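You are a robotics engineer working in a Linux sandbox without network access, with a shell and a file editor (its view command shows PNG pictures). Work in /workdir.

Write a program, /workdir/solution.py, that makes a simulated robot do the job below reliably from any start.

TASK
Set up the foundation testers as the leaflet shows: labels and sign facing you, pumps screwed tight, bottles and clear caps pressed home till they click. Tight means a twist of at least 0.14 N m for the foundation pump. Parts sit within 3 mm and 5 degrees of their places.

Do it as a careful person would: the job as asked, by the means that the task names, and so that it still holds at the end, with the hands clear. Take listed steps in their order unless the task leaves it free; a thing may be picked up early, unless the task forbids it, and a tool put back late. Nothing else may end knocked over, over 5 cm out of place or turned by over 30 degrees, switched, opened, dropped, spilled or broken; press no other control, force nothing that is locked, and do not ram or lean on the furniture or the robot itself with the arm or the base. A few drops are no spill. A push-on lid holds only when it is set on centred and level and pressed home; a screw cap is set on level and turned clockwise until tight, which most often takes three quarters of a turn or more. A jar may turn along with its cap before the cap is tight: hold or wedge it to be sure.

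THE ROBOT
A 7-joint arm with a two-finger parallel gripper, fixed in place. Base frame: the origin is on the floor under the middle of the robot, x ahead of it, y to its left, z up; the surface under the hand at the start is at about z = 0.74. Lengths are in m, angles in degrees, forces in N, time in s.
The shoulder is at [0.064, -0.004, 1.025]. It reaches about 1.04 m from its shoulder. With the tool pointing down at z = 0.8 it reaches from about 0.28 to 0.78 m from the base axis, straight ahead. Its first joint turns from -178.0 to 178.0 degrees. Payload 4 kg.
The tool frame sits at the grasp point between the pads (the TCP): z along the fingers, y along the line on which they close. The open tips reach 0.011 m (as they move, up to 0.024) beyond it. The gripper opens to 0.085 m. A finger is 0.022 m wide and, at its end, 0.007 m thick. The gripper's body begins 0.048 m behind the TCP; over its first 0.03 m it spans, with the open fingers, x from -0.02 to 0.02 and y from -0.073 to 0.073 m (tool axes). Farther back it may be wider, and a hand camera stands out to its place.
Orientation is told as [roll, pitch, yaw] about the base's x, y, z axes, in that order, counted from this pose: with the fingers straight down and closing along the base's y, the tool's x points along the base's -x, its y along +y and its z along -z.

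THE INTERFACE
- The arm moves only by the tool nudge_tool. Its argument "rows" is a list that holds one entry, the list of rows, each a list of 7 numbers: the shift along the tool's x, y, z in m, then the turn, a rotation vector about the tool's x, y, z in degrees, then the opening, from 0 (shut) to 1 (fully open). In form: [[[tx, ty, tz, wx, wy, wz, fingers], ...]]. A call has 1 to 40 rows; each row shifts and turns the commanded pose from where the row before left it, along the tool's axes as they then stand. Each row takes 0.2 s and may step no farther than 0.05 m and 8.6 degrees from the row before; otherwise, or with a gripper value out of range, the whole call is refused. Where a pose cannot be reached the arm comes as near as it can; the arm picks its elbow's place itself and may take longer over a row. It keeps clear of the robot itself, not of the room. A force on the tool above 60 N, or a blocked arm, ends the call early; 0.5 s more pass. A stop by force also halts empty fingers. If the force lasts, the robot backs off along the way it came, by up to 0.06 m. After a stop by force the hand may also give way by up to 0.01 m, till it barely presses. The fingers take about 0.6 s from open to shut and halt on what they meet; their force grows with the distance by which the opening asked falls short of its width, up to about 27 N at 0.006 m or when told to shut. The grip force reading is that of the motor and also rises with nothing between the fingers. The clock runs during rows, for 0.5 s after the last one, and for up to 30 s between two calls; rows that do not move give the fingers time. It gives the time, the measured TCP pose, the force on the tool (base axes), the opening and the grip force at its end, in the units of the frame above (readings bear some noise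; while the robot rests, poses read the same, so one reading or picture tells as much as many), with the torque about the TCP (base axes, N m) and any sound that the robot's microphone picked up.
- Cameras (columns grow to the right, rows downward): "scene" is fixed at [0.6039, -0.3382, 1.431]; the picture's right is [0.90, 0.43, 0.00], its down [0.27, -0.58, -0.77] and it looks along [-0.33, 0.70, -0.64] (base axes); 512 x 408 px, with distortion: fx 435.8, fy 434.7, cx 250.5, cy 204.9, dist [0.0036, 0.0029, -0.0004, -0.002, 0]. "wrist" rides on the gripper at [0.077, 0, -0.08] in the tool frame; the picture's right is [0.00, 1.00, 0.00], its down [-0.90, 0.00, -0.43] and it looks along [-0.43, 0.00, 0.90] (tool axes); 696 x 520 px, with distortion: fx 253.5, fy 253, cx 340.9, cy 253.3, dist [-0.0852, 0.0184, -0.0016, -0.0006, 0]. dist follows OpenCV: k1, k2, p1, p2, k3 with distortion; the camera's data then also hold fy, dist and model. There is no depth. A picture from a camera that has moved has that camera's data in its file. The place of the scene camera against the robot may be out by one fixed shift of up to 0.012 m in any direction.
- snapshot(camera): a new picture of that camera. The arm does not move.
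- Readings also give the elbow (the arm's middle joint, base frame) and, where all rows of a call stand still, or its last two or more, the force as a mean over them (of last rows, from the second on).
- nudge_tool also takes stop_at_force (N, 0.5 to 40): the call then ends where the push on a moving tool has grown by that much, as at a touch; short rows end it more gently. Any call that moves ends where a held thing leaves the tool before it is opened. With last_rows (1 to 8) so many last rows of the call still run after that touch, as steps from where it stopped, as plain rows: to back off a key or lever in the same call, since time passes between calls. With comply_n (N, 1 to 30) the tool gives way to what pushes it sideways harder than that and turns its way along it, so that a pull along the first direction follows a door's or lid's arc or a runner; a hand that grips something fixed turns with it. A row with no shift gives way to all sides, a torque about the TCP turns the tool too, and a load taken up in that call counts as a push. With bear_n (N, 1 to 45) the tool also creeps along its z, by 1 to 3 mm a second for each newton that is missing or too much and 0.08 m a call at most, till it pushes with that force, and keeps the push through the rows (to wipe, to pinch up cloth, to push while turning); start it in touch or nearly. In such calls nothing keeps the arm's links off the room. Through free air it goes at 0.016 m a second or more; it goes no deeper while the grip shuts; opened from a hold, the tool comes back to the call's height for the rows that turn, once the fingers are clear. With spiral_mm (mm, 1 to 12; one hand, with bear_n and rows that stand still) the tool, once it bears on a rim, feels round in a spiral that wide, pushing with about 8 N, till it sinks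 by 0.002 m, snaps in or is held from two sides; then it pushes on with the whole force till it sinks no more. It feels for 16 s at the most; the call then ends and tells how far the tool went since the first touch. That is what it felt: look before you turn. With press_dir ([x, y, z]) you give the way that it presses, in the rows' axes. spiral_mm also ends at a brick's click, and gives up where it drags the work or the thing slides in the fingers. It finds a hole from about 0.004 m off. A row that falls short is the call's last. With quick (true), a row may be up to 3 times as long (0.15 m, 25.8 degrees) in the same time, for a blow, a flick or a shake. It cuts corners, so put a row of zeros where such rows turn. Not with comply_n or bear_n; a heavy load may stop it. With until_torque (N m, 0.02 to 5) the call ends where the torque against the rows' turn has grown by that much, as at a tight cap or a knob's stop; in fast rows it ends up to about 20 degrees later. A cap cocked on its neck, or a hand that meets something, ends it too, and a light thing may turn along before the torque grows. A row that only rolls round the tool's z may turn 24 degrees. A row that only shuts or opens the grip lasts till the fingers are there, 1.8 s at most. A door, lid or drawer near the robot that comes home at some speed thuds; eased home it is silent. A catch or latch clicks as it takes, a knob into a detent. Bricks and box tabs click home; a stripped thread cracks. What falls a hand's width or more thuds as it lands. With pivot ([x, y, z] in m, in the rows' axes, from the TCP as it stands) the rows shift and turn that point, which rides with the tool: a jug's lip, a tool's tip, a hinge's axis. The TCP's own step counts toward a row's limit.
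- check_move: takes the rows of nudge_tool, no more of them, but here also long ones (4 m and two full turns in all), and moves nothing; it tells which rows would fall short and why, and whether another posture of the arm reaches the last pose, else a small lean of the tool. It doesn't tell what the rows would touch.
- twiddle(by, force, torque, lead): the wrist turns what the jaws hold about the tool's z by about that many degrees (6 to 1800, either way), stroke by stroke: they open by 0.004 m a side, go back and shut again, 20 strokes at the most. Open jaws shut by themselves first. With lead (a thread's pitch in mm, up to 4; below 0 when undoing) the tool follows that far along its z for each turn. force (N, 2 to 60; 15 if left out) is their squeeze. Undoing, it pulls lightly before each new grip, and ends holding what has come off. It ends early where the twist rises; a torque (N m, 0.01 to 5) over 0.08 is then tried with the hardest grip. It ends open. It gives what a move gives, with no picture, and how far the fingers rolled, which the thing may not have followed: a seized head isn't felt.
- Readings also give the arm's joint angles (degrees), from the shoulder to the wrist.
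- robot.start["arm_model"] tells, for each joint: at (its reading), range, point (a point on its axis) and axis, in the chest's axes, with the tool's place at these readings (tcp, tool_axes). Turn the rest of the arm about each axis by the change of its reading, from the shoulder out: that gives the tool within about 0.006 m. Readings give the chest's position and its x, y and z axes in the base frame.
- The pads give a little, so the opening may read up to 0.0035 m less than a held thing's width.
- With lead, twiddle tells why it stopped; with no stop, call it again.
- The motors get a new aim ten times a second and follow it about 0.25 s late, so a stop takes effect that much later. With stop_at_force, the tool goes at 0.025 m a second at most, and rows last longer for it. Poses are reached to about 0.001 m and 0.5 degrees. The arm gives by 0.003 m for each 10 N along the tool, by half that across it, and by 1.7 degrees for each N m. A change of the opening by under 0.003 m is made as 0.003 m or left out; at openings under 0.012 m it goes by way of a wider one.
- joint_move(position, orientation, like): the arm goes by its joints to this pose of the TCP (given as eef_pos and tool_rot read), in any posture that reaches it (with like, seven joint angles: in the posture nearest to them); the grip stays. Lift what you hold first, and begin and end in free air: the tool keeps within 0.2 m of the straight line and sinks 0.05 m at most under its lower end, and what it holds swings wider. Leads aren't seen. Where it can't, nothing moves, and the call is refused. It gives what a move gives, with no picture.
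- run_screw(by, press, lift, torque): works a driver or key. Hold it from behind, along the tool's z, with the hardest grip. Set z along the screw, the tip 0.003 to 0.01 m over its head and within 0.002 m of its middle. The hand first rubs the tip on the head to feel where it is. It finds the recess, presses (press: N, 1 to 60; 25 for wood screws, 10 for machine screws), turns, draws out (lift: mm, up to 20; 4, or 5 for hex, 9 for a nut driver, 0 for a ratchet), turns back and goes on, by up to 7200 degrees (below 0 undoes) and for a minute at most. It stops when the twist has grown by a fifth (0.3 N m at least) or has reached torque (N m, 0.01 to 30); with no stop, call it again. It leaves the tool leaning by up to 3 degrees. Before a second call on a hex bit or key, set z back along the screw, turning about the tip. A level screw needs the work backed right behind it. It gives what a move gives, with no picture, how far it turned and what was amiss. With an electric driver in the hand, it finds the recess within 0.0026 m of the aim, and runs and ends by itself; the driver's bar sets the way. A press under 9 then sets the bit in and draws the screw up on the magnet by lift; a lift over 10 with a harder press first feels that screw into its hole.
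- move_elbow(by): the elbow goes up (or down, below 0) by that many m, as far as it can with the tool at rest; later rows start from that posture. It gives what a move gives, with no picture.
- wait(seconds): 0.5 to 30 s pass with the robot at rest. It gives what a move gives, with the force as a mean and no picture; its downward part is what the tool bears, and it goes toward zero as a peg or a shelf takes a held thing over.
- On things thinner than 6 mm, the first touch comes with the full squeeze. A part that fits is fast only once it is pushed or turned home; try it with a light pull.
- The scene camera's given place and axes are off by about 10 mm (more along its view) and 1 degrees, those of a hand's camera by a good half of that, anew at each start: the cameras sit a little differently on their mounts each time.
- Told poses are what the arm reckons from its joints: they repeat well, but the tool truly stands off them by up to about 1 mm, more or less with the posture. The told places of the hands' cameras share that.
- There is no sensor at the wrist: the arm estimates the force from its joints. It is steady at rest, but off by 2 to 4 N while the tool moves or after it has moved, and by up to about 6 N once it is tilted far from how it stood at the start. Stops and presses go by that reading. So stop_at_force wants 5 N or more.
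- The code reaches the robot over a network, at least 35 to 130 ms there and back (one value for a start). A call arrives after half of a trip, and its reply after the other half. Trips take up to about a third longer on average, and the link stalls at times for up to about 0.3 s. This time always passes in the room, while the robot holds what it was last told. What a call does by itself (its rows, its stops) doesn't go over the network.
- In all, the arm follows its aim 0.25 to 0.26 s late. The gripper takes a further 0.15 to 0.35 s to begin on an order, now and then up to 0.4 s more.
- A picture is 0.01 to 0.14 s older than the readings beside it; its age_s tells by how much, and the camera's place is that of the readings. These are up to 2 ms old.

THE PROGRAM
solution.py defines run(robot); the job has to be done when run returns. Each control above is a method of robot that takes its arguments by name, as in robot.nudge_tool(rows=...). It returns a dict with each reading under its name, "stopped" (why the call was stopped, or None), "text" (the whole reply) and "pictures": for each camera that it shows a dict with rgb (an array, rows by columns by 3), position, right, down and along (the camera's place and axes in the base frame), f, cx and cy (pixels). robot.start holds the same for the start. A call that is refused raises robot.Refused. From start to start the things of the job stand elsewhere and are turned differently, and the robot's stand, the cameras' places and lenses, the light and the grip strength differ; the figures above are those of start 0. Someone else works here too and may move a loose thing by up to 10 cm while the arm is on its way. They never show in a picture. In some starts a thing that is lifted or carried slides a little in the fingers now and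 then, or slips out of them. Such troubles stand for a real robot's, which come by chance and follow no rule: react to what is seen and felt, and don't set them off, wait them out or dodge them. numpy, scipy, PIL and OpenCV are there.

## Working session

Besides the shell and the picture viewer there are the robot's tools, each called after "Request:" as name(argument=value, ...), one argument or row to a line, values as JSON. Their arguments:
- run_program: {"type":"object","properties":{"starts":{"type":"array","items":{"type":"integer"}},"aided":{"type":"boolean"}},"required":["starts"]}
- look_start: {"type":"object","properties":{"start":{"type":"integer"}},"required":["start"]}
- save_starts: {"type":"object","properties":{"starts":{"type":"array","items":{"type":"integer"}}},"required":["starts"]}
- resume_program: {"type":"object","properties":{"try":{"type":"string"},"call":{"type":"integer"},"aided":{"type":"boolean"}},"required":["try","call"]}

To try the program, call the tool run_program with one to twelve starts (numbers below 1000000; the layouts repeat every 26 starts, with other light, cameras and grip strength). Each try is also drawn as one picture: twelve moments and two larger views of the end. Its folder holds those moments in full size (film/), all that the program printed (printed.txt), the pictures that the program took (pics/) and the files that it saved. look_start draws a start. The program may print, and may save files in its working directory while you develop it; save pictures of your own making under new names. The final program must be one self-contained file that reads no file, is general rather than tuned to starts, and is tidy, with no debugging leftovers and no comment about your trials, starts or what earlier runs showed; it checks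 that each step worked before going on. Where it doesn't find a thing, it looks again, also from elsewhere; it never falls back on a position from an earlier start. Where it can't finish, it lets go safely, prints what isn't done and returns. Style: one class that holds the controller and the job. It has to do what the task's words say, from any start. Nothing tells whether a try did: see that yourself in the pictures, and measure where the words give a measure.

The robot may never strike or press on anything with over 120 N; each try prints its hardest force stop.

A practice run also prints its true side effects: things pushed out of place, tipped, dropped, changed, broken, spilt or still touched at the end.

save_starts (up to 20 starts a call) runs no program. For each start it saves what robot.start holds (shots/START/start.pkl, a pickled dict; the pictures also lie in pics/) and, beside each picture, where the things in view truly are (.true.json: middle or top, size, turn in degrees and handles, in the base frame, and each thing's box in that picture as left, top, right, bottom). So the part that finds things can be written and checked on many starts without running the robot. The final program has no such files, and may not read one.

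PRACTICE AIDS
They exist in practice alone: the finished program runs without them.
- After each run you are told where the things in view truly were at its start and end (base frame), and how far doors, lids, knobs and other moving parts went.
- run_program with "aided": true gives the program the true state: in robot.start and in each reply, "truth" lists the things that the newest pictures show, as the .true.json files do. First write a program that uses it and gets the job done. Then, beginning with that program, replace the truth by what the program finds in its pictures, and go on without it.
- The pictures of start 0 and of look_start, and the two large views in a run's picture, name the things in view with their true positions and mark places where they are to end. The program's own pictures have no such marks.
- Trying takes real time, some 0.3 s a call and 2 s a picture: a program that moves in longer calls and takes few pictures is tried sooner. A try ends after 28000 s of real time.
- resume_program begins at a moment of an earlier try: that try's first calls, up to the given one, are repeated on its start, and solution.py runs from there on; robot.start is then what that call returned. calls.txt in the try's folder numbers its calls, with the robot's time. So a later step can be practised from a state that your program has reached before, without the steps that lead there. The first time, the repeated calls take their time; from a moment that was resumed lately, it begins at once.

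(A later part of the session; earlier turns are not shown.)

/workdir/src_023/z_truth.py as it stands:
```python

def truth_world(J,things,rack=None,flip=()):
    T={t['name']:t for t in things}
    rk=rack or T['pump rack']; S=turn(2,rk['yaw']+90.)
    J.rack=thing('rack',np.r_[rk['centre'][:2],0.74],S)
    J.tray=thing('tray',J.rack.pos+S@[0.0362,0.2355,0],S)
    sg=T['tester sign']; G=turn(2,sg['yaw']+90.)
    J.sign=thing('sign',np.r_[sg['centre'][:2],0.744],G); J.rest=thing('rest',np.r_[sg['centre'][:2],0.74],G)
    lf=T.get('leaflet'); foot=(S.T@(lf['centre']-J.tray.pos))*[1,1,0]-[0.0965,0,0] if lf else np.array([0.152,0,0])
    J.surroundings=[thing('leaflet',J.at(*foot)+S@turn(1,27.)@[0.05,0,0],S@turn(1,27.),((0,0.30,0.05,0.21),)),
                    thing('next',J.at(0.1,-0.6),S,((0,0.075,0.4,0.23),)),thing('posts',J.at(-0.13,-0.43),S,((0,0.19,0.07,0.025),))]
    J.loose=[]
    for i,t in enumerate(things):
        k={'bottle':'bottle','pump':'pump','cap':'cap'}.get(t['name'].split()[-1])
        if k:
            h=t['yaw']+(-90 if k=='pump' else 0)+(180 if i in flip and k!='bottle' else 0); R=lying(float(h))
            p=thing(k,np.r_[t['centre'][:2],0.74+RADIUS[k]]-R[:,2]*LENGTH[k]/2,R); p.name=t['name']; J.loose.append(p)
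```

```bash
cd /workdir; ls; wc -l src/*; cat build.sh; cat src/a_head.py src/b_geom.py
```

```text
all
ba.py
build.sh
cal008.pkl
cam.py
coarse.py
corr0.npy
dev.py
explore1.py
explore2.py
explore3.py
fit0.py
fit1.py
lg.sh
mont.py
mt.py
off.py
ortho.py
p1.py
pics
pp.sh
runs
sb.sh
shots
solution.py
src
src_023
start0
start0.pkl
survey.py
t.py
t10.py
t11.py
t12.py
t13.py
t14.py
t15.py
t16.py
t17.py
t18.py
t19.py
t2.py
t3.py
t4.py
t5.pkl
t5.py
t6.py
t7.py
t8.py
t9.py
tray0.npy
v
x1.py
x10.py
x2.py
x3.py
x4.py
x5.py
x6.py
x7.py
x8.py
x9.py
  206 src/a_head.py
  134 src/b_geom.py
  300 src/c_motion.py
  164 src/d_plan.py
  248 src/e_see.py
  188 src/f_look.py
    4 src/final_run.txt
  273 src/g_job.py
   84 src/y_dev.py
   17 src/z_truth.py
 1618 total
#!/bin/bash
# usage: build.sh main.py  (dev)   |  build.sh (final)
cd /workdir
if [ -n "$1" ]; then cat src/[a-x]_*.py src/y_dev.py src/z_truth.py "$1" > solution.py; else cat src/[a-x]_*.py src/final_run.txt > solution.py; fi
python3 -c "import ast;ast.parse(open('solution.py').read())"
"""Set up the foundation testers: bottles into the tray, pumps on, clear caps on, sign in."""
from itertools import permutations, product
from types import SimpleNamespace as Record

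import cv2
import numpy as np
from scipy.ndimage import gaussian_filter1d
from scipy.optimize import least_squares
from scipy.spatial.transform import Rotation

TABLE_Z = 0.74
UP = np.array([0.0, 0.0, 1.0])

# The hand. Lengths are in m, angles in degrees.
FINGERS_DOWN = np.diag([-1.0, 1.0, -1.0])
FULL_OPENING = 0.085
TIP = 0.0238                    # how far the nearly shut tips reach beyond the TCP
CAMERA = np.array([0.077, 0.0, -0.08])
CAMERA_AXES = np.array([(0, 1, 0), (-0.9, 0, -0.43), (-0.43, 0, 0.9)]).T
STILL = np.zeros(6)
JOINT_AXES = ((2, 1), (1, 1), (2, -1), (1, 1), (2, -1), (1, 1), (2, -1))
ELBOW_SWINGS = (0, -20, 20, -40, 40, -60, 60)

# Each thing is a stack of pieces on its own z: (from, to, half x, half y); half y None is round.
SHAPES = {
    "bottle": ((0, 0.0665, 0.018, 0.018), (0.0665, 0.081, 0.009, None)),
    "pump": ((0, 0.0435, 0.002, None), (0.0435, 0.0535, 0.004, None),
             (0.0535, 0.072, 0.0128, None), (0.072, 0.0895, 0.008, None)),
    "cap": ((0, 0.041, 0.016, None),),
    "tray": ((0, 0.030, 0.0428, 0.1047),),
    "rack": ((0, 0.062, 0.085, 0.030),),
    "rest": ((0, 0.026, 0.026, 0.090),),
    "sign": ((0, 0.160, 0.0015, 0.080),),
    "leaflet": ((0, 0.300, 0.050, 0.210),),
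}
LEAFLET_FOOT = ((0, 0.03, 0.03, 0.210),)
LEAFLET_LEAN = 27
REST_FLOOR = 0.004
RADIUS = {"bottle": 0.018, "pump": 0.013, "cap": 0.016}
LENGTH = {"bottle": 0.081, "pump": 0.090, "cap": 0.041}
COLLAR = 0.053                  # the collar's lower rim above the end of the dip tube

# The tray's frame: origin under its middle, x away from the robot, y to the left.
POCKETS = {"ivory": (-0.011, 0.066), "honey": (-0.011, 0.0), "mocha": (-0.011, -0.066)}
SLOT_X = 0.031
RACK_HOLES = (-0.055, 0.0, 0.055)
RACK_SPOTS = (-0.055, -0.028, 0.0, 0.028, 0.055)

# Where a part's lower end sits above the table when it is home; a pump's, when it meets the thread.
SEATS = {"bottle": 0.008, "pump": 0.030, "cap": 0.076, "sign": 0.010}
# How far above that a part meets the mouth of its hole: on the tray or bottle, and in the rack or rest.
MOUTHS = {"bottle": 0.022, "pump": 0.059, "cap": 0.036, "sign": 0.020}
PARKING_MOUTHS = {"pump": COLLAR, "sign": 0.022}
# Where to feel for a hole, in mm along the way a part can slide in the fingers and across it.
PROBES = {
    "pump": ((0, 0), (5, 0), (-5, 0), (0, 4), (0, -4), (10, 0), (-10, 0), (15, 0), (-15, 0)),
    "sign": tuple(sorted(product(np.arange(-10, 10.1, 2.5), (0, 2.5, -2.5)),
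                         key=lambda probe: np.hypot(probe[0], 2 * probe[1]))),
}
THREAD_DEPTH = 0.008
THREAD_PITCH_MM = 3
PUMP_TORQUE = 0.26
SIGN_LEAN = 0.002               # the sign is left against the slot's rear wall, so that it cannot topple

# Grips on a lying part: (height on the part, width there, rolls about its axis, spin of the hand, cost).
# The first one serves to stand it up, the others only to get it out of a tight spot.
HOLDS = {
    "bottle": ((0.050, 0.036, (0,), 0, 0), (0.033, 0.036, (0, 8, -8), 0, 0), (0.014, 0.036, (0, 8, -8), 0, 1),
               (0.080, 0.018, (0, 15, -15, 28, -28), 0, 3)),
    "pump": ((0.065, 0.026, (0, 10, -10), 0, 0), (0.063, 0.026, (0, 18, -18), 0, 0),
             (0.028, 0.004, (0, 15, -15, 28, -28), 0, 3), (0.086, 0.019, (0, 12, -12, 22, -22), 0, 4)),
    "cap": ((0.026, 0.032, (0, 10, -10), 0, 0), (0.020, 0.032, (0, 12, -12, 22, -22), 0, 0),
            (0.0205, 0.041, (0, 15, -15, 30, -30), 90, 2)),
}
# Grips from above on a standing part: (height of the finger tips on the part, width there).
TOP_HOLDS = {"bottle": (0.040, 0.036), "pump": (0.056, 0.026), "cap": (0.018, 0.032)}
RISES = (0, 0.012, 0.028, 0.048, 0.07)

# Seeing.
CELL = 0.002
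MAP_HEIGHT = 0.014
TABLE_BLUENESS = 0.35
TONES = {"ivory": 0.0, "honey": -0.55, "mocha": -1.2}
END_FULLNESS = 0.89             # halfway between the tints at a cap's open and shut ends
CHANCE_SUPPORT = 0.42           # the share of an outline that stray edges may confirm
HAND_ROW = 355                  # below this row the hand's camera sees only the hand
# Places of the camera in the tray's frame, and which way it faces: over the table, and near the tray.
HIGH_VIEWS = ((0.02, 0, 0.36, 0), (0.06, 0.2, 0.33, 45), (-0.08, 0.28, 0.32, 90), (0, 0.02, 0.31, 100),
              (-0.1, 0, 0.32, 0), (0.06, -0.2, 0.32, -45), (-0.08, -0.28, 0.32, -90), (0, -0.02, 0.31, -100))
LOW_VIEWS = ((0, -0.02, 0.19, -100), (0.01, 0, 0.18, 0), (0, 0.02, 0.19, 100))


def turn(axis, degrees):
    """Rotation matrices about x, y or z (0, 1, 2), for one angle or an array of them."""
    angle = np.radians(degrees)
    i, j = (axis + 1) % 3, (axis + 2) % 3
    matrix = np.zeros(np.shape(angle) + (3, 3))
    matrix[..., axis, axis] = 1
    matrix[..., i, i] = matrix[..., j, j] = np.cos(angle)
    matrix[..., j, i] = np.sin(angle)
    matrix[..., i, j] = -np.sin(angle)
    return matrix


def apply(matrix, vector):
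    return np.einsum("...ij,...j->...i", matrix, vector)


def unit(vector):
    return vector / np.maximum(np.linalg.norm(vector, axis=-1, keepdims=True), 1e-12)


def wrap(degrees, period=360):
    return (degrees + period / 2) % period - period / 2


def bearing(vector):
    return np.degrees(np.arctan2(vector[..., 1], vector[..., 0]))


def angle_between(first, second):
    return np.degrees(Rotation.from_matrix(first.T @ second).magnitude())


def lying(heading):
    """The axes of a part that lies with its top toward this heading: x is then down."""
    return turn(2, heading) @ turn(1, 90)


def thing(kind, pos, rot, shape=None):
    return Record(kind=kind, pos=np.array(pos, float), rot=rot, shape=shape or SHAPES[kind],
                  doubt=None, tones=[], shade=None, way_known=False)


def flat(kind):
    """A part that lies along x with its middle over the origin."""
    return thing(kind, (-LENGTH[kind] / 2, 0, RADIUS[kind]), lying(0))


def pointing_down(heading):
    """The axes of a tool that points down with its camera toward this heading."""
    return turn(2, np.add(heading, 180)) @ FINGERS_DOWN


def stands(part):
    return abs(part.rot[2, 2]) > 0.5


def upright(part):
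    return part.rot[2, 2] > 0.5


def on_rack(part):
    return middle(part)[2] > TABLE_Z + 0.045


def middle(item):
    return item.pos + item.rot[:, 2] * item.shape[-1][1] / 2


def distance_to(item, points):
    """The signed distance of points from a thing's surface."""
    local = (points - item.pos) @ item.rot
    nearest = np.inf
    for low, high, half_x, half_y in item.shape:
        along = np.abs(local[..., 2] - (low + high) / 2) - (high - low) / 2
        if half_y is None:
            sides = [np.hypot(local[..., 0], local[..., 1]) - half_x, along]
        else:
            sides = [np.abs(local[..., 0]) - half_x, np.abs(local[..., 1]) - half_y, along]
        outside = np.sqrt(sum(np.maximum(side, 0) ** 2 for side in sides))
        nearest = np.minimum(nearest, outside + np.minimum(np.maximum.reduce(sides), 0))
    return nearest


def corners(piece, count=24):
    """Points whose convex hull is one piece of a thing, in the thing's frame."""
    low, high, half_x, half_y = piece
    if half_y is None:
        angles = np.arange(count) * 2 * np.pi / count
        ring = half_x * np.c_[np.cos(angles), np.sin(angles)]
    else:
        ring = np.array([(1, 1), (-1, 1), (-1, -1), (1, -1)]) * (half_x, half_y)
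    return np.array([(x, y, z) for z in (low, high) for x, y in ring])


def hand_balls(opening):
    """Balls (x, y, z, radius) in the tool frame that cover the fingers, and the rest of the hand."""
    half = opening / 2
    tip = np.sqrt(0.05715 ** 2 - (half - 0.0049) ** 2) - 0.032
    pad = [(x, half + 0.004, tip - z, 0.004)
           for x in (-0.007, 0, 0.007) for z in (0.004, 0.010, 0.016, 0.022, 0.028, 0.034)]
    pad += [(x, half + y, tip - z, 0) for x in (-0.011, 0.011) for y in (0, 0.0075) for z in (0, 0.012)]
    links = [(x, half + y, tip - z, 0.008) for x in (-0.008, 0.008)
             for y, z in ((0.009, 0.044), (0.017, 0.048), (0.025, 0.052))]
    knuckle = np.array([0.0555 + 0.22 * min(half, 0.03), -0.064 - 0.54 * half])
    outer = np.linspace((half + 0.025, tip - 0.052), knuckle, 6)[1:]
    links += [(x, y, z, 0.009) for x in (-0.006, 0.006) for y, z in outer]
    links += [(x, (half + 0.021) / 2, (tip - 0.122) / 2, 0.008) for x in (-0.012, 0.012)]
    side = np.array(pad + links)
    body = [(0, y, -0.069, 0.022) for y in (-0.025, 0, 0.025)]
    body += [(0, 0, -0.108, 0.044), (0, 0, -0.135, 0.046), (0, 0, -0.31, 0.065)]
    body += [(0, 0, z, 0.052) for z in (-0.17, -0.205, -0.24, -0.275)]
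    body += [(0.08, y, -0.09, 0.028) for y in (-0.01, 0.01)] + [(0.055, 0, -0.11, 0.025)]
    body += [(0.062, y, -0.16, 0.028) for y in (-0.03, 0, 0.03)]
    return np.vstack([side, side * (1, -1, 1, 1)]), np.array(body)


def in_line_of_sight(item, origin, points):
    """Whether the rays from the origin through the points meet a thing."""
    start, way = (origin - item.pos) @ item.rot, (points - origin) @ item.rot + 1e-12
    met = np.zeros(points.shape[:-1], bool)
    for low, high, half_x, half_y in item.shape:
        spans = [(2, low, high)] + ([(0, -half_x, half_x), (1, -half_y, half_y)] if half_y else [])
        ends = [((a - start[axis]) / way[..., axis], (b - start[axis]) / way[..., axis]) for axis, a, b in spans]
        if half_y is None:
            square, mixed = (way[..., :2] ** 2).sum(-1), way[..., :2] @ start[:2]
            root = np.sqrt(np.maximum(mixed ** 2 - square * (start[:2] @ start[:2] - half_x ** 2), 0))
            ends.append(((-mixed - root) / square, (-mixed + root) / square))
        enters = np.maximum.reduce([np.minimum(*pair) for pair in ends])
        leaves = np.minimum.reduce([np.maximum(*pair) for pair in ends])
        met |= leaves > np.maximum(enters, 0)
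    return met


def grown(item, margin):
    shape = [(low - margin, high + margin, half_x + margin, half_y and half_y + margin)
             for low, high, half_x, half_y in item.shape]
    return thing(item.kind, item.pos, item.rot, shape)


def reverse(part):
    """Turn a part end for end where it is."""
    centre = middle(part)
    part.rot = part.rot @ turn(0, 180)
    part.pos = centre - part.rot[:, 2] * LENGTH[part.kind] / 2


def patch(pos, rot, x, across, along, spacing):
    """A grid of points at a given x in a thing's frame."""
    y, z = np.meshgrid(np.arange(*across, spacing), np.arange(*along, spacing))
    return np.stack([np.full_like(y, x), y, z], -1) @ rot.T + pos


def blueness(rgb):
    smooth = cv2.GaussianBlur(rgb, (0, 0), 0.7)
    return np.log((smooth[..., 2] + 12) / (smooth[..., 0] + 12))


def make_view(picture, mount_error, red_gain=None):
    """A picture with its camera; its blueness tells the table from what lies on it.

    Without a red gain, the colour cast is taken from the table, the bluest thing in sight.
    """
    rgb = picture["rgb"].astype(np.float32)
    if red_gain is None:
        raw = blueness(rgb)
        red_gain = np.exp(1.1 * (np.median(raw[raw > np.percentile(raw, 96) - 0.12]) - TABLE_BLUENESS))
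    rgb[..., 0] *= red_gain
    left, _, right = np.linalg.svd(np.array([picture[axis] for axis in ("right", "down", "along")]).T)
    view = Record(rgb=rgb, red_gain=red_gain, blueness=blueness(rgb), hidden=np.zeros(rgb.shape[:2], np.float32),
                  told=(np.array(picture["position"]), left @ right), dist=picture["dist"],
                  focal=np.array([picture["f"], picture["fy"]]), centre=np.array([picture["cx"], picture["cy"]]))
    return remount(view, mount_error)


def remount(view, error):
    pos, rot = view.told
    view.pos, view.rot = pos + rot @ error[:3], rot @ Rotation.from_rotvec(error[3:]).as_matrix()
    return view


def project(view, points):
    """Pixels of points; those far out of the camera's field land far out of the picture."""
    local = (points - view.pos) @ view.rot
    depth = np.maximum(local[..., 2], 1e-3)
    x, y = local[..., 0] / depth, local[..., 1] / depth
    r2 = x * x + y * y
    k1, k2, p1, p2, k3 = view.dist
    gain = np.where(r2 < 4, 1 + r2 * (k1 + r2 * (k2 + r2 * k3)), 1)
    x, y, r2 = (np.clip(value, -9, 9) for value in (x, y, r2))
    bent = [x * gain + 2 * p1 * x * y + p2 * (r2 + 2 * x * x), y * gain + 2 * p2 * x * y + p1 * (r2 + 2 * y * y)]
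    return np.stack(bent, -1) * view.focal + view.centre


def sample(view, image, pixels):
    """An image's values at a grid of pixels; NaN off the picture and where the hand is in the way."""
    pixels = pixels.astype(np.float32)
    values = cv2.remap(image, pixels, None, cv2.INTER_LINEAR)
    values[cv2.remap(view.hidden, pixels, None, cv2.INTER_LINEAR, borderValue=1) > 0] = np.nan
    return values


def outline(view, item, spacing=4):
    """Points on the outline of a thing's pieces as a camera sees it, its direction and outward normal."""
    found = []
    for piece in item.shape:
        points = corners(piece) @ item.rot.T + item.pos
        sight = unit(points.mean(0) - view.pos)
        across = unit(np.cross(sight, view.rot[:, 1] + 0.01 * view.rot[:, 0]))
        rays = (points - view.pos) @ np.c_[across, np.cross(sight, across), sight]
        if rays[:, 2].min() < 0.01:
            continue
        hull = cv2.convexHull((rays[:, :2] / rays[:, 2:]).astype(np.float32), returnPoints=False)[:, 0]
        for a, b in zip(points[hull], points[np.roll(hull, -1)]):
            count = int(np.linalg.norm(b - a) * view.focal[0] / np.linalg.norm(a - view.pos) / spacing) + 1
            normal = unit(np.cross(b - a, a - view.pos))
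            normal *= np.sign(normal @ (a - points.mean(0)))
            found += [(a + (b - a) * (i + 0.5) / count, unit(b - a), normal) for i in range(count)]
    return np.array(found).reshape(-1, 3, 3).transpose(1, 0, 2)


def find_steps(view, image, pixels, normals, reach):
    """Where along the normals, within so many pixels, an image rises most, and how steeply."""
    offsets = np.arange(-reach - 2, reach + 2.01, 0.5)
    profiles = sample(view, image, pixels[:, None] + offsets[:, None] * normals[:, None])
    slopes = 2 * gaussian_filter1d(np.nan_to_num(profiles), 1.6, axis=1, order=1)
    peak = slopes[:, 4:-4].argmax(1) + 4
    before, top, after = (slopes[np.arange(len(peak)), peak + step] for step in (-1, 0, 1))
    shift = np.clip(0.5 * (before - after) / np.minimum(before - 2 * top + after, -1e-9), -1, 1)
    return offsets[peak] + 0.5 * shift, np.where(np.isfinite(profiles).all(1), top, np.nan)


def match(evidence, item, headings, rim):
    """How well a thing's footprint, with a free rim round it, fits a map, and at which heading."""
    hull = np.vstack([corners(piece, 8) for piece in item.shape]) @ item.rot.T + item.pos
    span = int((np.hypot(hull[:, 0], hull[:, 1]).max() + rim) / CELL) + 1
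    steps = np.arange(-span, span + 1) * CELL
    cells = np.stack(np.meshgrid(steps, steps, [MAP_HEIGHT], indexing="ij"), -1)[:, :, 0]
    best, heading = np.full(evidence.shape, -1.0), np.zeros(evidence.shape)
    for angle in headings:
        distance = distance_to(item, cells @ turn(2, angle))
        inside = np.clip(0.5 - distance / CELL, 0, 1)
        around = (1 - inside) * (distance < rim)
        kernel = 0.6 * inside / inside.sum() - 0.4 * around / around.sum()
        score = cv2.filter2D(evidence, -1, kernel.astype(np.float32), borderType=cv2.BORDER_CONSTANT)
        heading[score > best] = angle
        best = np.maximum(best, score)
    return best, heading
```

```bash
cd /workdir; cat src/c_motion.py
```

```text
class TesterJob:
    """The arm's controller, what it knows of the table, and the job."""

    def __init__(self, robot):
        self.robot = robot
        self.clicked = False
        self.take_reading(robot.start)
        self.aim_pos, self.aim_rot = self.pos.copy(), self.rot.copy()
        self.opening = FULL_OPENING
        self.learn_arm(robot.start)
        self.mount_error = np.zeros(6)
        self.red_gain = None
        self.table = self.tray = self.rack = self.rest = self.sign = None
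        self.surroundings = []
        self.loose = []
        self.fitted = []
        self.load = None
        self.home = {"bottle": [], "pump": [], "cap": [], "sign": []}
        self.setbacks = 0
        self.chance = np.random.default_rng(0)

    # ---------------------------------------------------------------- kinematics

    def learn_arm(self, start):
        """Fold the arm's model back to zero angles, where its axes lie along y and z."""
        model = start["arm_model"]
        self.limits = np.array(model["range"])
        chest_rot, chest = np.array(start["chest axes"]).T, np.array(start["chest position"])
        points = np.array(model["point"] + [model["tcp"]]) @ chest_rot.T + chest
        self.root = points[0]
        self.links = []
        rot = np.eye(3)
        for joint, (axis, sense) in enumerate(JOINT_AXES):
            rot = rot @ turn(axis, sense * model["at"][joint])
            self.links.append(rot.T @ (points[joint + 1] - points[joint]))
        self.flange = rot.T @ chest_rot @ np.array(model["tool_axes"]).T

    def forward(self, angles):
        """The tool's position and axes, and the joints' places, for joint angles (..., 7)."""
        rot = np.eye(3)
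        places = [np.broadcast_to(self.root, angles.shape[:-1] + (3,))]
        for joint, (axis, sense) in enumerate(JOINT_AXES):
            rot = rot @ turn(axis, sense * angles[..., joint])
            places.append(places[-1] + rot @ self.links[joint])
        return places[-1], rot @ self.flange, places

    def inverse(self, pos, rot):
        """Joint angles (..., postures, 7) for tool poses; NaN where a posture cannot reach."""
        links = self.links
        hand = (rot @ self.flange.T)[..., None, :, :]
        wrist = pos[..., None, :] - hand @ (links[5] + links[6]) - self.root - links[0] * UP
        swing = np.array(ELBOW_SWINGS, float)
        upper, lower = links[1] * (1, 0, 1) + links[2], links[3] + links[4]
        offset = links[0][1] + links[1][1]
        sideways = offset + upper[1] + lower[1]
        lengths = np.hypot(upper[0], upper[2]), np.hypot(lower[0], lower[2])
        skew = np.degrees(np.arctan2(lower[0], lower[2]) - np.arctan2(upper[0], upper[2]))
        with np.errstate(invalid="ignore"):
            for _ in range(2):
                span = (wrist ** 2).sum(-1) + offset ** 2 - 2 * offset * sideways - (upper[1] + lower[1]) ** 2
                cosine = (span - lengths[0] ** 2 - lengths[1] ** 2) / (2 * lengths[0] * lengths[1])
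                bend = np.degrees(np.arccos(cosine)) - skew
                arm = apply(turn(2, -swing), upper + turn(1, bend) @ lower)
                sideways = offset + arm[..., 1]
            ahead = np.sqrt(wrist[..., 0] ** 2 + wrist[..., 1] ** 2 - sideways ** 2)
            slew = bearing(wrist) - np.degrees(np.arctan2(sideways, ahead))
            lift = np.degrees(np.arctan2(ahead, wrist[..., 2]) - np.arctan2(arm[..., 0], arm[..., 2]))
            forearm = turn(2, slew) @ turn(1, lift) @ turn(2, -swing) @ turn(1, bend)
            left = np.swapaxes(forearm, -1, -2) @ hand
            roll = -bearing(left[..., :, 2])
            pitch = np.degrees(np.arccos(np.clip(left[..., 2, 2], -1, 1)))
            spin = -np.degrees(np.arctan2(left[..., 2, 1], -left[..., 2, 0]))
            angles = np.stack([slew, lift, swing + 0 * slew, bend, roll, pitch, spin], -1)
            flipped = angles * (1, 1, 1, 1, 1, -1, 1) + (0, 0, 0, 0, 180, 0, 180)
            return wrap(np.concatenate([angles, flipped], -2))

    def strain(self, angles):
        """How awkward postures are: near a joint's limit, a straight wrist or a swung elbow."""
        room = np.minimum(angles - self.limits[:, 0], self.limits[:, 1] - angles)
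        least = np.array([10, 6, 10, 5, 10, 5, 10])
        cost = (np.clip(1 - (room - least) / 20, 0, 1) ** 2).sum(-1) * 2
        cost += 3 * np.clip(1 - np.abs(angles[..., 5]) / 25, 0, 1)
        cost += 3 * np.clip(1 - (angles[..., 3] - 12) / 20, 0, 1)
        cost += np.abs(angles[..., 2]) / 50 + np.abs(angles[..., 4]) / 200
        return np.where((room > least).all(-1) & (angles[..., 3] > 12), cost, np.inf)

    # ---------------------------------------------------------------- keeping clear

    def obstacles(self, *leaving_out):
        items = [self.tray, self.rack, self.rest, self.sign] + self.surroundings + self.loose + self.fitted
        skipped = leaving_out + (self.load and self.load.item,)
        return [item for item in items if item is not None and not any(item is other for other in skipped)]

    @staticmethod
    def gap(centres, radii, obstacles):
        """The least distance from the obstacles of each set of balls (sets, balls, 3)."""
        least = np.full(len(centres), 0.05)
        low, high = (centres - radii[:, None]).min(1), (centres + radii[:, None]).max(1)
        for item in obstacles:
            hull = np.vstack([corners(piece, 8) for piece in item.shape]) @ item.rot.T + item.pos
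            near = ((low < hull.max(0) + 0.05) & (high > hull.min(0) - 0.05)).all(1)
            if near.any():
                least[near] = np.minimum(least[near], (distance_to(item, centres[near]) - radii).min(1))
        return least

    def ball_gap(self, pos, rot, balls, obstacles, floor=0.0):
        """The gap that balls which ride with the tool leave to the obstacles and the table."""
        centres = pos[:, None] + np.einsum("nij,bj->nbi", rot, balls[:, :3])
        height = (centres[..., 2] - balls[:, 3]).min(1) - TABLE_Z
        return np.minimum(self.gap(centres, balls[:, 3], obstacles), height + floor)

    def arm_gap(self, angles, obstacles):
        places = self.forward(angles)[2]
        shares = np.linspace(0, 1, 6)[:, None]
        centres = places[3][:, None] * shares + places[5][:, None] * (1 - shares)
        height = centres[..., 2].min(1) - 0.055 - TABLE_Z
        return np.minimum(self.gap(centres, np.full(6, 0.055), obstacles), height)

    @staticmethod
    def load_balls(load):
        """Balls in the tool frame that cover a held thing."""
        balls = []
        for low, high, half_x, half_y in load.item.shape:
            radius = max(0.01, half_x * (1.4 if half_y else 1))
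            reach = max(0, (half_y or 0) - radius)
            balls += [(0, y, z, radius) for z in np.linspace(low + 0.004, high - 0.004, 5)
                      for y in np.unique(np.linspace(-reach, reach, 9))]
        balls = np.array(balls)
        return np.c_[balls[:, :3] @ load.rot.T + load.pos, balls[:, 3]]

    def rate(self, pos, rot, rises, opening, obstacles):
        """Rate tool poses that are reached straight from above, by way of these heights.

        Gives each pose's cost (inf if it cannot be done) and the posture at its highest point.
        """
        path = pos[:, None] + np.multiply.outer(rises, UP)
        angles = self.inverse(path[:, [0, -1]], rot[:, None])
        with np.errstate(invalid="ignore"):
            costs = self.strain(angles).max(1) + np.abs(angles[:, 1] - self.angles).max(-1) / 400
            costs[~(np.abs(angles[:, 0] - angles[:, 1]).max(-1) < 40)] = np.inf
        best = costs.argmin(1)
        index = np.arange(len(pos))
        cost, angles = costs[index, best], angles[index, :, best]
        fingers, body = hand_balls(opening)
        gap = np.full(len(pos), 0.05)
        for step in range(len(rises)):
            live = np.isfinite(cost) & (gap > 0.001)
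            if live.any():
                at = path[live, step], rot[live]
                gap[live] = np.minimum.reduce([
                    gap[live], self.ball_gap(*at, fingers, obstacles, floor=0.02),
                    self.ball_gap(*at, body, obstacles) + 0.002])
        live = np.isfinite(cost) & (gap > 0.001)
        if live.any():
            gap[live] = np.minimum(gap[live], self.arm_gap(angles[live, 0], obstacles) - 0.01)
        cost = cost + 6 * np.clip(1 - gap / 0.012, 0, 1) ** 2
        cost += 0.5 * self.setbacks * self.chance.random(len(pos))      # so that a new try differs
        return np.where(gap > 0.001, cost, np.inf), angles[:, 1]

    # ---------------------------------------------------------------- moving

    def take_reading(self, reply):
        self.reply = reply
        self.pos = np.array(reply["eef_pos"])
        self.rot = Rotation.from_euler("xyz", reply["tool_rot"], degrees=True).as_matrix() @ FINGERS_DOWN
        self.angles = np.array(reply["joint angles"])
        self.width = reply["width"]
        heard = [line for line in reply.get("text", "").splitlines() if line.startswith("heard")]
        self.clicked |= any("snap" in line or "click" in line for line in heard)
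        return reply

    def hold_here(self):
        self.aim_pos, self.aim_rot = self.pos.copy(), self.rot.copy()

    def send(self, rows, **options):
        """Run rows; after a stop or a press the aim is where the tool stands."""
        rows = [[float(value) for value in row] + [self.opening / FULL_OPENING] for row in rows]
        for first in range(0, len(rows), 40):
            reply = self.take_reading(self.robot.nudge_tool(rows=[rows[first:first + 40]], **options))
            if reply["stopped"] or "bear_n" in options:
                self.hold_here()
                break
        self.check_hold()
        return reply

    def check_hold(self):
        if self.load and self.width < 0.4 * self.load.width:
            item, self.load = self.load.item, None
            self.forget(item)
            raise RuntimeError(f"the {item.kind} slipped out of the fingers")

    def forget(self, item):
        self.loose = [other for other in self.loose if other is not item]

    def move(self, pos, rot=None, step=0.03, **options):
        """Go in a straight line."""
        rot = self.aim_rot if rot is None else rot
        twist = Rotation.from_matrix(self.aim_rot.T @ rot).as_rotvec(degrees=True)
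        shift = pos - self.aim_pos
        count = int(max(1, np.ceil(np.linalg.norm(shift) / step), np.ceil(np.linalg.norm(twist) / 8)))
        rows = []
        for row in range(count):
            axes = self.aim_rot @ Rotation.from_rotvec(twist * row / count, degrees=True).as_matrix()
            rows.append(np.r_[axes.T @ shift, twist] / count)
        self.aim_pos, self.aim_rot = np.array(pos), rot
        return self.send(rows, **options)

    def rise(self, height, **options):
        return self.move(self.aim_pos + height * UP, **options)

    def settle(self, pos, rot=None, within=0.0004):
        """Go to a pose, then take out what the joints' friction leaves over."""
        self.move(pos, rot, step=0.015)
        for _ in range(4):
            miss = (pos - self.pos) * (1, 1, 0)
            if np.linalg.norm(miss) < within or np.linalg.norm(miss) > 0.004:
                break
            self.move(self.aim_pos + 0.7 * miss)

    def set_opening(self, opening):
        self.opening = float(np.clip(opening, 0, FULL_OPENING))
        self.send([STILL] * 2)

    def is_clear(self, waypoints):
        """Whether going by the joints through these postures keeps clear of everything."""
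        path = np.vstack([np.linspace(a, b, 2 + int(np.abs(b - a).max() / 3))
                          for a, b in zip(waypoints, waypoints[1:])])
        pos, rot, _ = self.forward(path)
        balls = np.vstack(hand_balls(max(self.opening, self.width)))
        if self.load:
            balls = np.vstack([balls, self.load_balls(self.load)])
        obstacles = self.obstacles()
        gap = np.minimum(self.ball_gap(pos, rot, balls, obstacles), self.arm_gap(path, obstacles))
        from_start, to_end = (np.linalg.norm(pos - pos[end], axis=1) for end in (0, -1))
        wanted = np.minimum.reduce([gap[0] - 0.003 + 0.2 * from_start, gap[-1] - 0.003 + 0.2 * to_end])
        return (gap >= np.minimum(wanted, 0.02)).all()

    def raised(self, angles, height):
        """A posture like this one with the tool higher, drawn in where the reach asks for it."""
        if not height:
            return angles
        pos, rot, _ = self.forward(angles)
        inward = unit((self.root - pos) * (1, 1, 0))
        for shift in (0, 0.04, -0.04, 0.08):
            options = self.inverse(pos + height * UP + shift * inward, rot)
            change = np.where(np.isfinite(self.strain(options)), np.abs(options - angles).max(-1), np.inf)
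            if change.min() < 60:
                return options[change.argmin()]
        return None

    def route(self, goal):
        """Postures that lead from here to the goal posture, as low as is safe."""
        heights = (0, 0.03, 0.06, 0.1, 0.15, 0.2)
        for here, there, between in sorted(product(heights, heights, (0, 0.06, 0.15)), key=sum):
            first, last = self.raised(self.angles, here), self.raised(goal, there)
            if first is None or last is None:
                continue
            halfway = self.raised((first + last) / 2, between)
            if halfway is None:
                continue
            stops = [self.angles] + [first] * (here > 0) + [halfway] * (between > 0) + [last] * (there > 0) + [goal]
            if self.is_clear(stops):
                return stops
        return None

    def swing(self, start, posture, pose=None):
        """One leg by the joints; a leg that the robot will not plan is taken in halves."""
        pos, rot = pose or self.forward(posture)[:2]
        told = Rotation.from_matrix(rot @ FINGERS_DOWN).as_euler("xyz", degrees=True)
        try:
            self.take_reading(self.robot.joint_move(
                position=pos.tolist(), orientation=told.tolist(), like=posture.tolist()))
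            self.aim_pos, self.aim_rot = pos, rot
        except self.robot.Refused:
            if np.abs(posture - start).max() > 8:
                self.swing(start, (start + posture) / 2)
                return self.swing((start + posture) / 2, posture, pose)
            self.move(pos, rot, step=0.015)
        if self.reply["stopped"]:
            self.hold_here()
        self.check_hold()
        if np.linalg.norm(self.pos - pos) > 0.008 or angle_between(self.rot, rot) > 3:
            raise RuntimeError("the arm did not get where it was sent")

    def travel(self, pos, rot, posture):
        """Go through free air to a pose, ending in the given posture."""
        stops = self.route(posture)
        while stops is None:
            if self.pos[2] > TABLE_Z + 0.25 or self.rise(0.04, stop_at_force=20)["stopped"] \
                    or self.aim_pos[2] - self.pos[2] > 0.01:
                raise RuntimeError("no clear way for the arm")
            stops = self.route(posture)
        way = stops[:1]
        for a, b in zip(stops, stops[1:]):
            count = int(np.ceil(max(np.abs(b - a)[:6].max() / 40, abs(b[6] - a[6]) / 120, 0.01)))
            way += list(np.linspace(a, b, count + 1)[1:])
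        for start, end in zip(way, way[1:-1]):
            self.swing(start, end)
        self.swing(way[-2], posture, (pos, rot))
```

```bash
cd /workdir; cat src/d_plan.py
```

```text
    # ---------------------------------------------------------------- choosing grips and places

    def at(self, x, y, z=0.0):
        """A point given in the tray's frame."""
        return self.tray.pos + self.tray.rot @ (x, y, z)

    @staticmethod
    def side_grip(part_pos, part_rot, hold, opening, lean, roll, spin):
        """The tool's poses at the side of parts, leaning toward their top, and how deep the tips go."""
        rot = part_rot @ turn(1, -90) @ turn(0, roll) @ turn(1, lean) @ turn(2, spin) @ FINGERS_DOWN
        point = part_pos + part_rot[..., 2] * hold
        corner = 0.011 * np.abs(rot[..., 2, 0]) + (opening / 2 + 0.008) * np.abs(rot[..., 2, 1])
        depth = np.minimum((point[..., 2] - TABLE_Z - 0.0025 - corner) / -rot[..., 2, 2], 0.012)
        return point + (depth - TIP)[..., None] * rot[..., 2], rot, depth

    @staticmethod
    def in_hand(part, pos, rot, width, roll=0.0):
        """Where a part sits in the frame of a tool at this pose."""
        return Record(item=part, pos=rot.T @ (part.pos - pos), rot=rot.T @ part.rot @ turn(2, roll), width=width)

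    def grips(self, part, holds, leans):
        """The ways to take a part that lies or stands on its head, best first."""
        found = []
        obstacles = self.obstacles()
        for (hold, width, rolls, across, extra), slack in product(holds, (0.02, 0.011, 0.006)):
            if stands(part):
                rolls, leans, across = range(0, 360, 90 if part.kind == "bottle" else 30), (-37, -45, -55), 0
            angles = product((0,) if across else leans, rolls, (across, across + 180))
            lean, roll, spin = np.array(list(angles), float).T
            opening = max(width + slack, 0.013)
            pos, rot, depth = self.side_grip(part.pos, part.rot, hold, opening, lean, roll, spin)
            cost, postures = self.rate(pos, rot, RISES, opening, obstacles)
            shut = self.ball_gap(pos, rot, hand_balls(width)[0], [part], floor=1.0)
            cost += extra + np.abs(roll) / 12 * (not stands(part)) + np.clip(0.006 - depth, 0, 1) * 300
            for i in np.flatnonzero(np.isfinite(cost) & (depth > 0.0025) & (shut > -0.002)):
                found.append(Record(cost=cost[i], pos=pos[i], rot=rot[i], posture=postures[i], opening=opening,
                                    lean=lean[i], load=self.in_hand(part, pos[i], rot[i], width, roll[i] * stands(part))))
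        return sorted(found, key=lambda grip: grip.cost)

    def rated_grips(self, part, pos, rot, width, extra):
        """Those of these grips that can be done, each with its handiest opening."""
        openings = width + np.array([0.04, 0.02, 0.011, 0.006])
        costs, postures = zip(*(self.rate(pos, rot, RISES, opening, self.obstacles()) for opening in openings))
        return [Record(cost=costs[best][i] + extra[i], pos=pos[i], rot=rot[i], posture=postures[best][i],
                       opening=openings[best], load=self.in_hand(part, pos[i], rot[i], width))
                for i, best in enumerate(np.argmin(costs, 0)) if np.isfinite(costs[best][i])]

    def top_grips(self, part):
        """The ways to take an upright part from above; shutting along its doubtful way centres it."""
        height, width = TOP_HOLDS[part.kind]
        rot = pointing_down(bearing(part.rot[:, 0]) + np.arange(0, 360, 90 if part.kind == "bottle" else 15))
        extra = np.zeros(len(rot)) if part.doubt is None else 3 * np.abs(rot[..., 0] @ part.doubt)
        return self.rated_grips(part, np.tile(part.pos + (height + TIP) * UP, (len(rot), 1)), rot, width, extra)

    def sign_grips(self):
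        """The ways to take the sign by its upper edge."""
        side, lean, heading = np.array(list(product((0, -0.025, 0.025, -0.05, 0.05), range(-45, 46, 15), (90, -90)))).T
        rot = self.sign.rot @ turn(0, lean) @ pointing_down(heading)
        pads = self.sign.pos + np.outer(side, self.sign.rot[:, 1]) + (SHAPES["sign"][0][1] - 0.018) * UP
        return self.rated_grips(self.sign, pads + (0.012 - TIP) * rot[..., 2], rot, 0.003,
                                40 * np.abs(side) + np.abs(lean) / 30)

    def best_release(self, load, part_pos, part_rot, opening, rises=RISES, extra=0.0):
        """Of these poses for a held part, the one that the hand reaches best, or None."""
        rot = part_rot @ load.rot.T
        pos = part_pos - rot @ load.pos
        cost, postures = self.rate(pos, rot, rises, opening, self.obstacles(load.item))
        cost = cost + extra
        if not np.isfinite(cost).any():
            return None
        i = cost.argmin()
        return Record(cost=cost[i], pos=pos[i], rot=rot[i], posture=postures[i], opening=opening,
                      part_pos=part_pos[i], part_rot=part_rot[i], hover=rises[-1])

    def rack_places(self, part):
        """The free places on the pump rack where this part could stand, and what a grip from above costs there."""
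        pump = part.kind == "pump"
        rot = pointing_down(np.arange(0, 360, 30))
        height, width = TOP_HOLDS[part.kind]
        places = []
        for x in RACK_HOLES if pump else RACK_SPOTS:
            place = self.rack.pos + self.rack.rot @ (x, 0, self.rack.shape[0][1] - COLLAR * pump)
            if all(np.linalg.norm((middle(other) - place)[:2]) > 0.05
                   for other in self.loose if other is not part and on_rack(other)):
                pos = np.tile(place + (height + TIP) * UP, (len(rot), 1))
                cost = np.sort(self.rate(pos, rot, RISES, width + 0.02, self.obstacles(part))[0])[len(rot) // 2]
                places += [(place, cost)] * int(np.isfinite(cost))
        return places

    def stand_release(self, load, places):
        """Where and how to stand a held part on the pump rack, or None."""
        if not places:
            return None
        spins = np.arange(0, 360, 15.0)
        pos, cost = (np.repeat(values, len(spins), 0) for values in zip(*places))
        return self.best_release(load, pos, np.tile(turn(2, spins), (len(places), 1, 1)), load.width + 0.018,
                                 RISES if load.item.kind == "pump" else RISES[:-1], cost - cost.min())

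    def home_release(self, load, shade):
        """How to bring a held part to its place in the tray; for a pump, with room to turn the hand."""
        kind = load.item.kind
        place = self.at(*((SLOT_X, 0) if kind == "sign" else POCKETS[shade]), SEATS[kind])
        rot = self.tray.rot @ turn(2, np.arange(0, 360, 360 if kind in ("bottle", "sign") else 15))
        extra = 0.0
        if kind == "pump":
            pos = np.tile(place - rot[0] @ load.rot.T @ load.pos - THREAD_DEPTH * UP, (len(rot), 1))
            gaps = self.ball_gap(pos, rot @ load.rot.T, hand_balls(0)[1], self.obstacles(load.item))
            tightest = np.min([np.roll(gaps, step) for step in range(-8, 9)], 0)
            extra = 300 * np.clip(0.012 - tightest, 0, 1)
        return self.best_release(load, np.tile(place, (len(rot), 1)), rot, load.width + 0.012, extra=extra)

    def plan_fitting(self, part, shade):
        """A grip on an upright part or the sign, and the release at its place, or None."""
        grips = sorted(self.sign_grips() if part is self.sign else self.top_grips(part), key=lambda grip: grip.cost)
        plans = [(grip, self.home_release(grip.load, shade)) for grip in grips[:20 if part is self.sign else 4]]
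        return min((plan for plan in plans if plan[1]), key=lambda plan: plan[0].cost + plan[1].cost, default=None)

    def plan_righting(self, part):
        """A leaning grip on a lying part, and a release that stands it on the rack, or None."""
        plans = []
        releases = {}
        places = self.rack_places(part)
        for grip in [] if stands(part) else self.grips(part, HOLDS[part.kind][:1], (30, 37, 45, 52, 60)):
            key = grip.lean, grip.load.rot[0, 2] > 0
            if key not in releases:
                releases[key] = self.stand_release(grip.load, places)
            if releases[key]:
                grip.cost += releases[key].cost + abs(grip.lean - 45) / 20
                plans.append(grip)
        grip = min(plans, key=lambda grip: grip.cost, default=None)
        release = grip and self.stand_release(grip.load, places)
        return release and (grip, release)

    def open_places(self, part):
        """Lying poses on the open table where a leaning grip on this part would be easy."""
        x, y, heading = np.array(list(product(np.arange(-0.17, -0.07, 0.03), np.arange(-0.15, 0.26, 0.03),
                                              range(0, 360, 20)))).T
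        rot = lying(heading)
        centre = self.tray.pos + np.c_[x, y, np.full(len(x), RADIUS[part.kind])] @ self.tray.rot.T
        pos = centre - rot[..., 2] * LENGTH[part.kind] / 2
        obstacles = self.obstacles(part)
        spine = np.c_[np.zeros((5, 2)), np.linspace(0, LENGTH[part.kind], 5), np.full(5, RADIUS[part.kind])]
        room = self.ball_gap(pos, rot, spine, obstacles, floor=1.0)
        pos, rot, room = pos[room > 0.008], rot[room > 0.008], room[room > 0.008]
        hold, width = HOLDS[part.kind][0][:2]
        grip_pos, grip_rot, _ = self.side_grip(pos, rot, hold, width + 0.02, 45.0, 0.0, 0.0)
        cost = self.rate(grip_pos, grip_rot, RISES, width + 0.02, obstacles)[0]
        cost += 2 * np.clip(1 - room / 0.03, 0, 1) + 2 * np.linalg.norm(pos - part.pos, axis=1)
        order = [i for i in np.argsort(cost)[:80] if np.isfinite(cost[i])]
        return pos[order], rot[order], cost[order]

    def plan_shift(self, part):
        """A grip on a part and a release that lays it down in the open, or None."""
        grips = self.grips(part, HOLDS[part.kind], (0, 12, -12, 25, -25, 37, -37, 50, -50))
        pos, rot, extra = self.open_places(part)
        best = None
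        for grip in sorted(grips, key=lambda grip: grip.cost + abs(grip.lean) / 40)[:6 if len(pos) else 0]:
            release = self.best_release(grip.load, pos, rot, grip.opening, extra=extra)
            if release:
                total = grip.cost + abs(grip.lean) / 40 + release.cost / 2
                if best is None or total < best[0]:
                    best = total, grip, release
        return best and best[1:]
```

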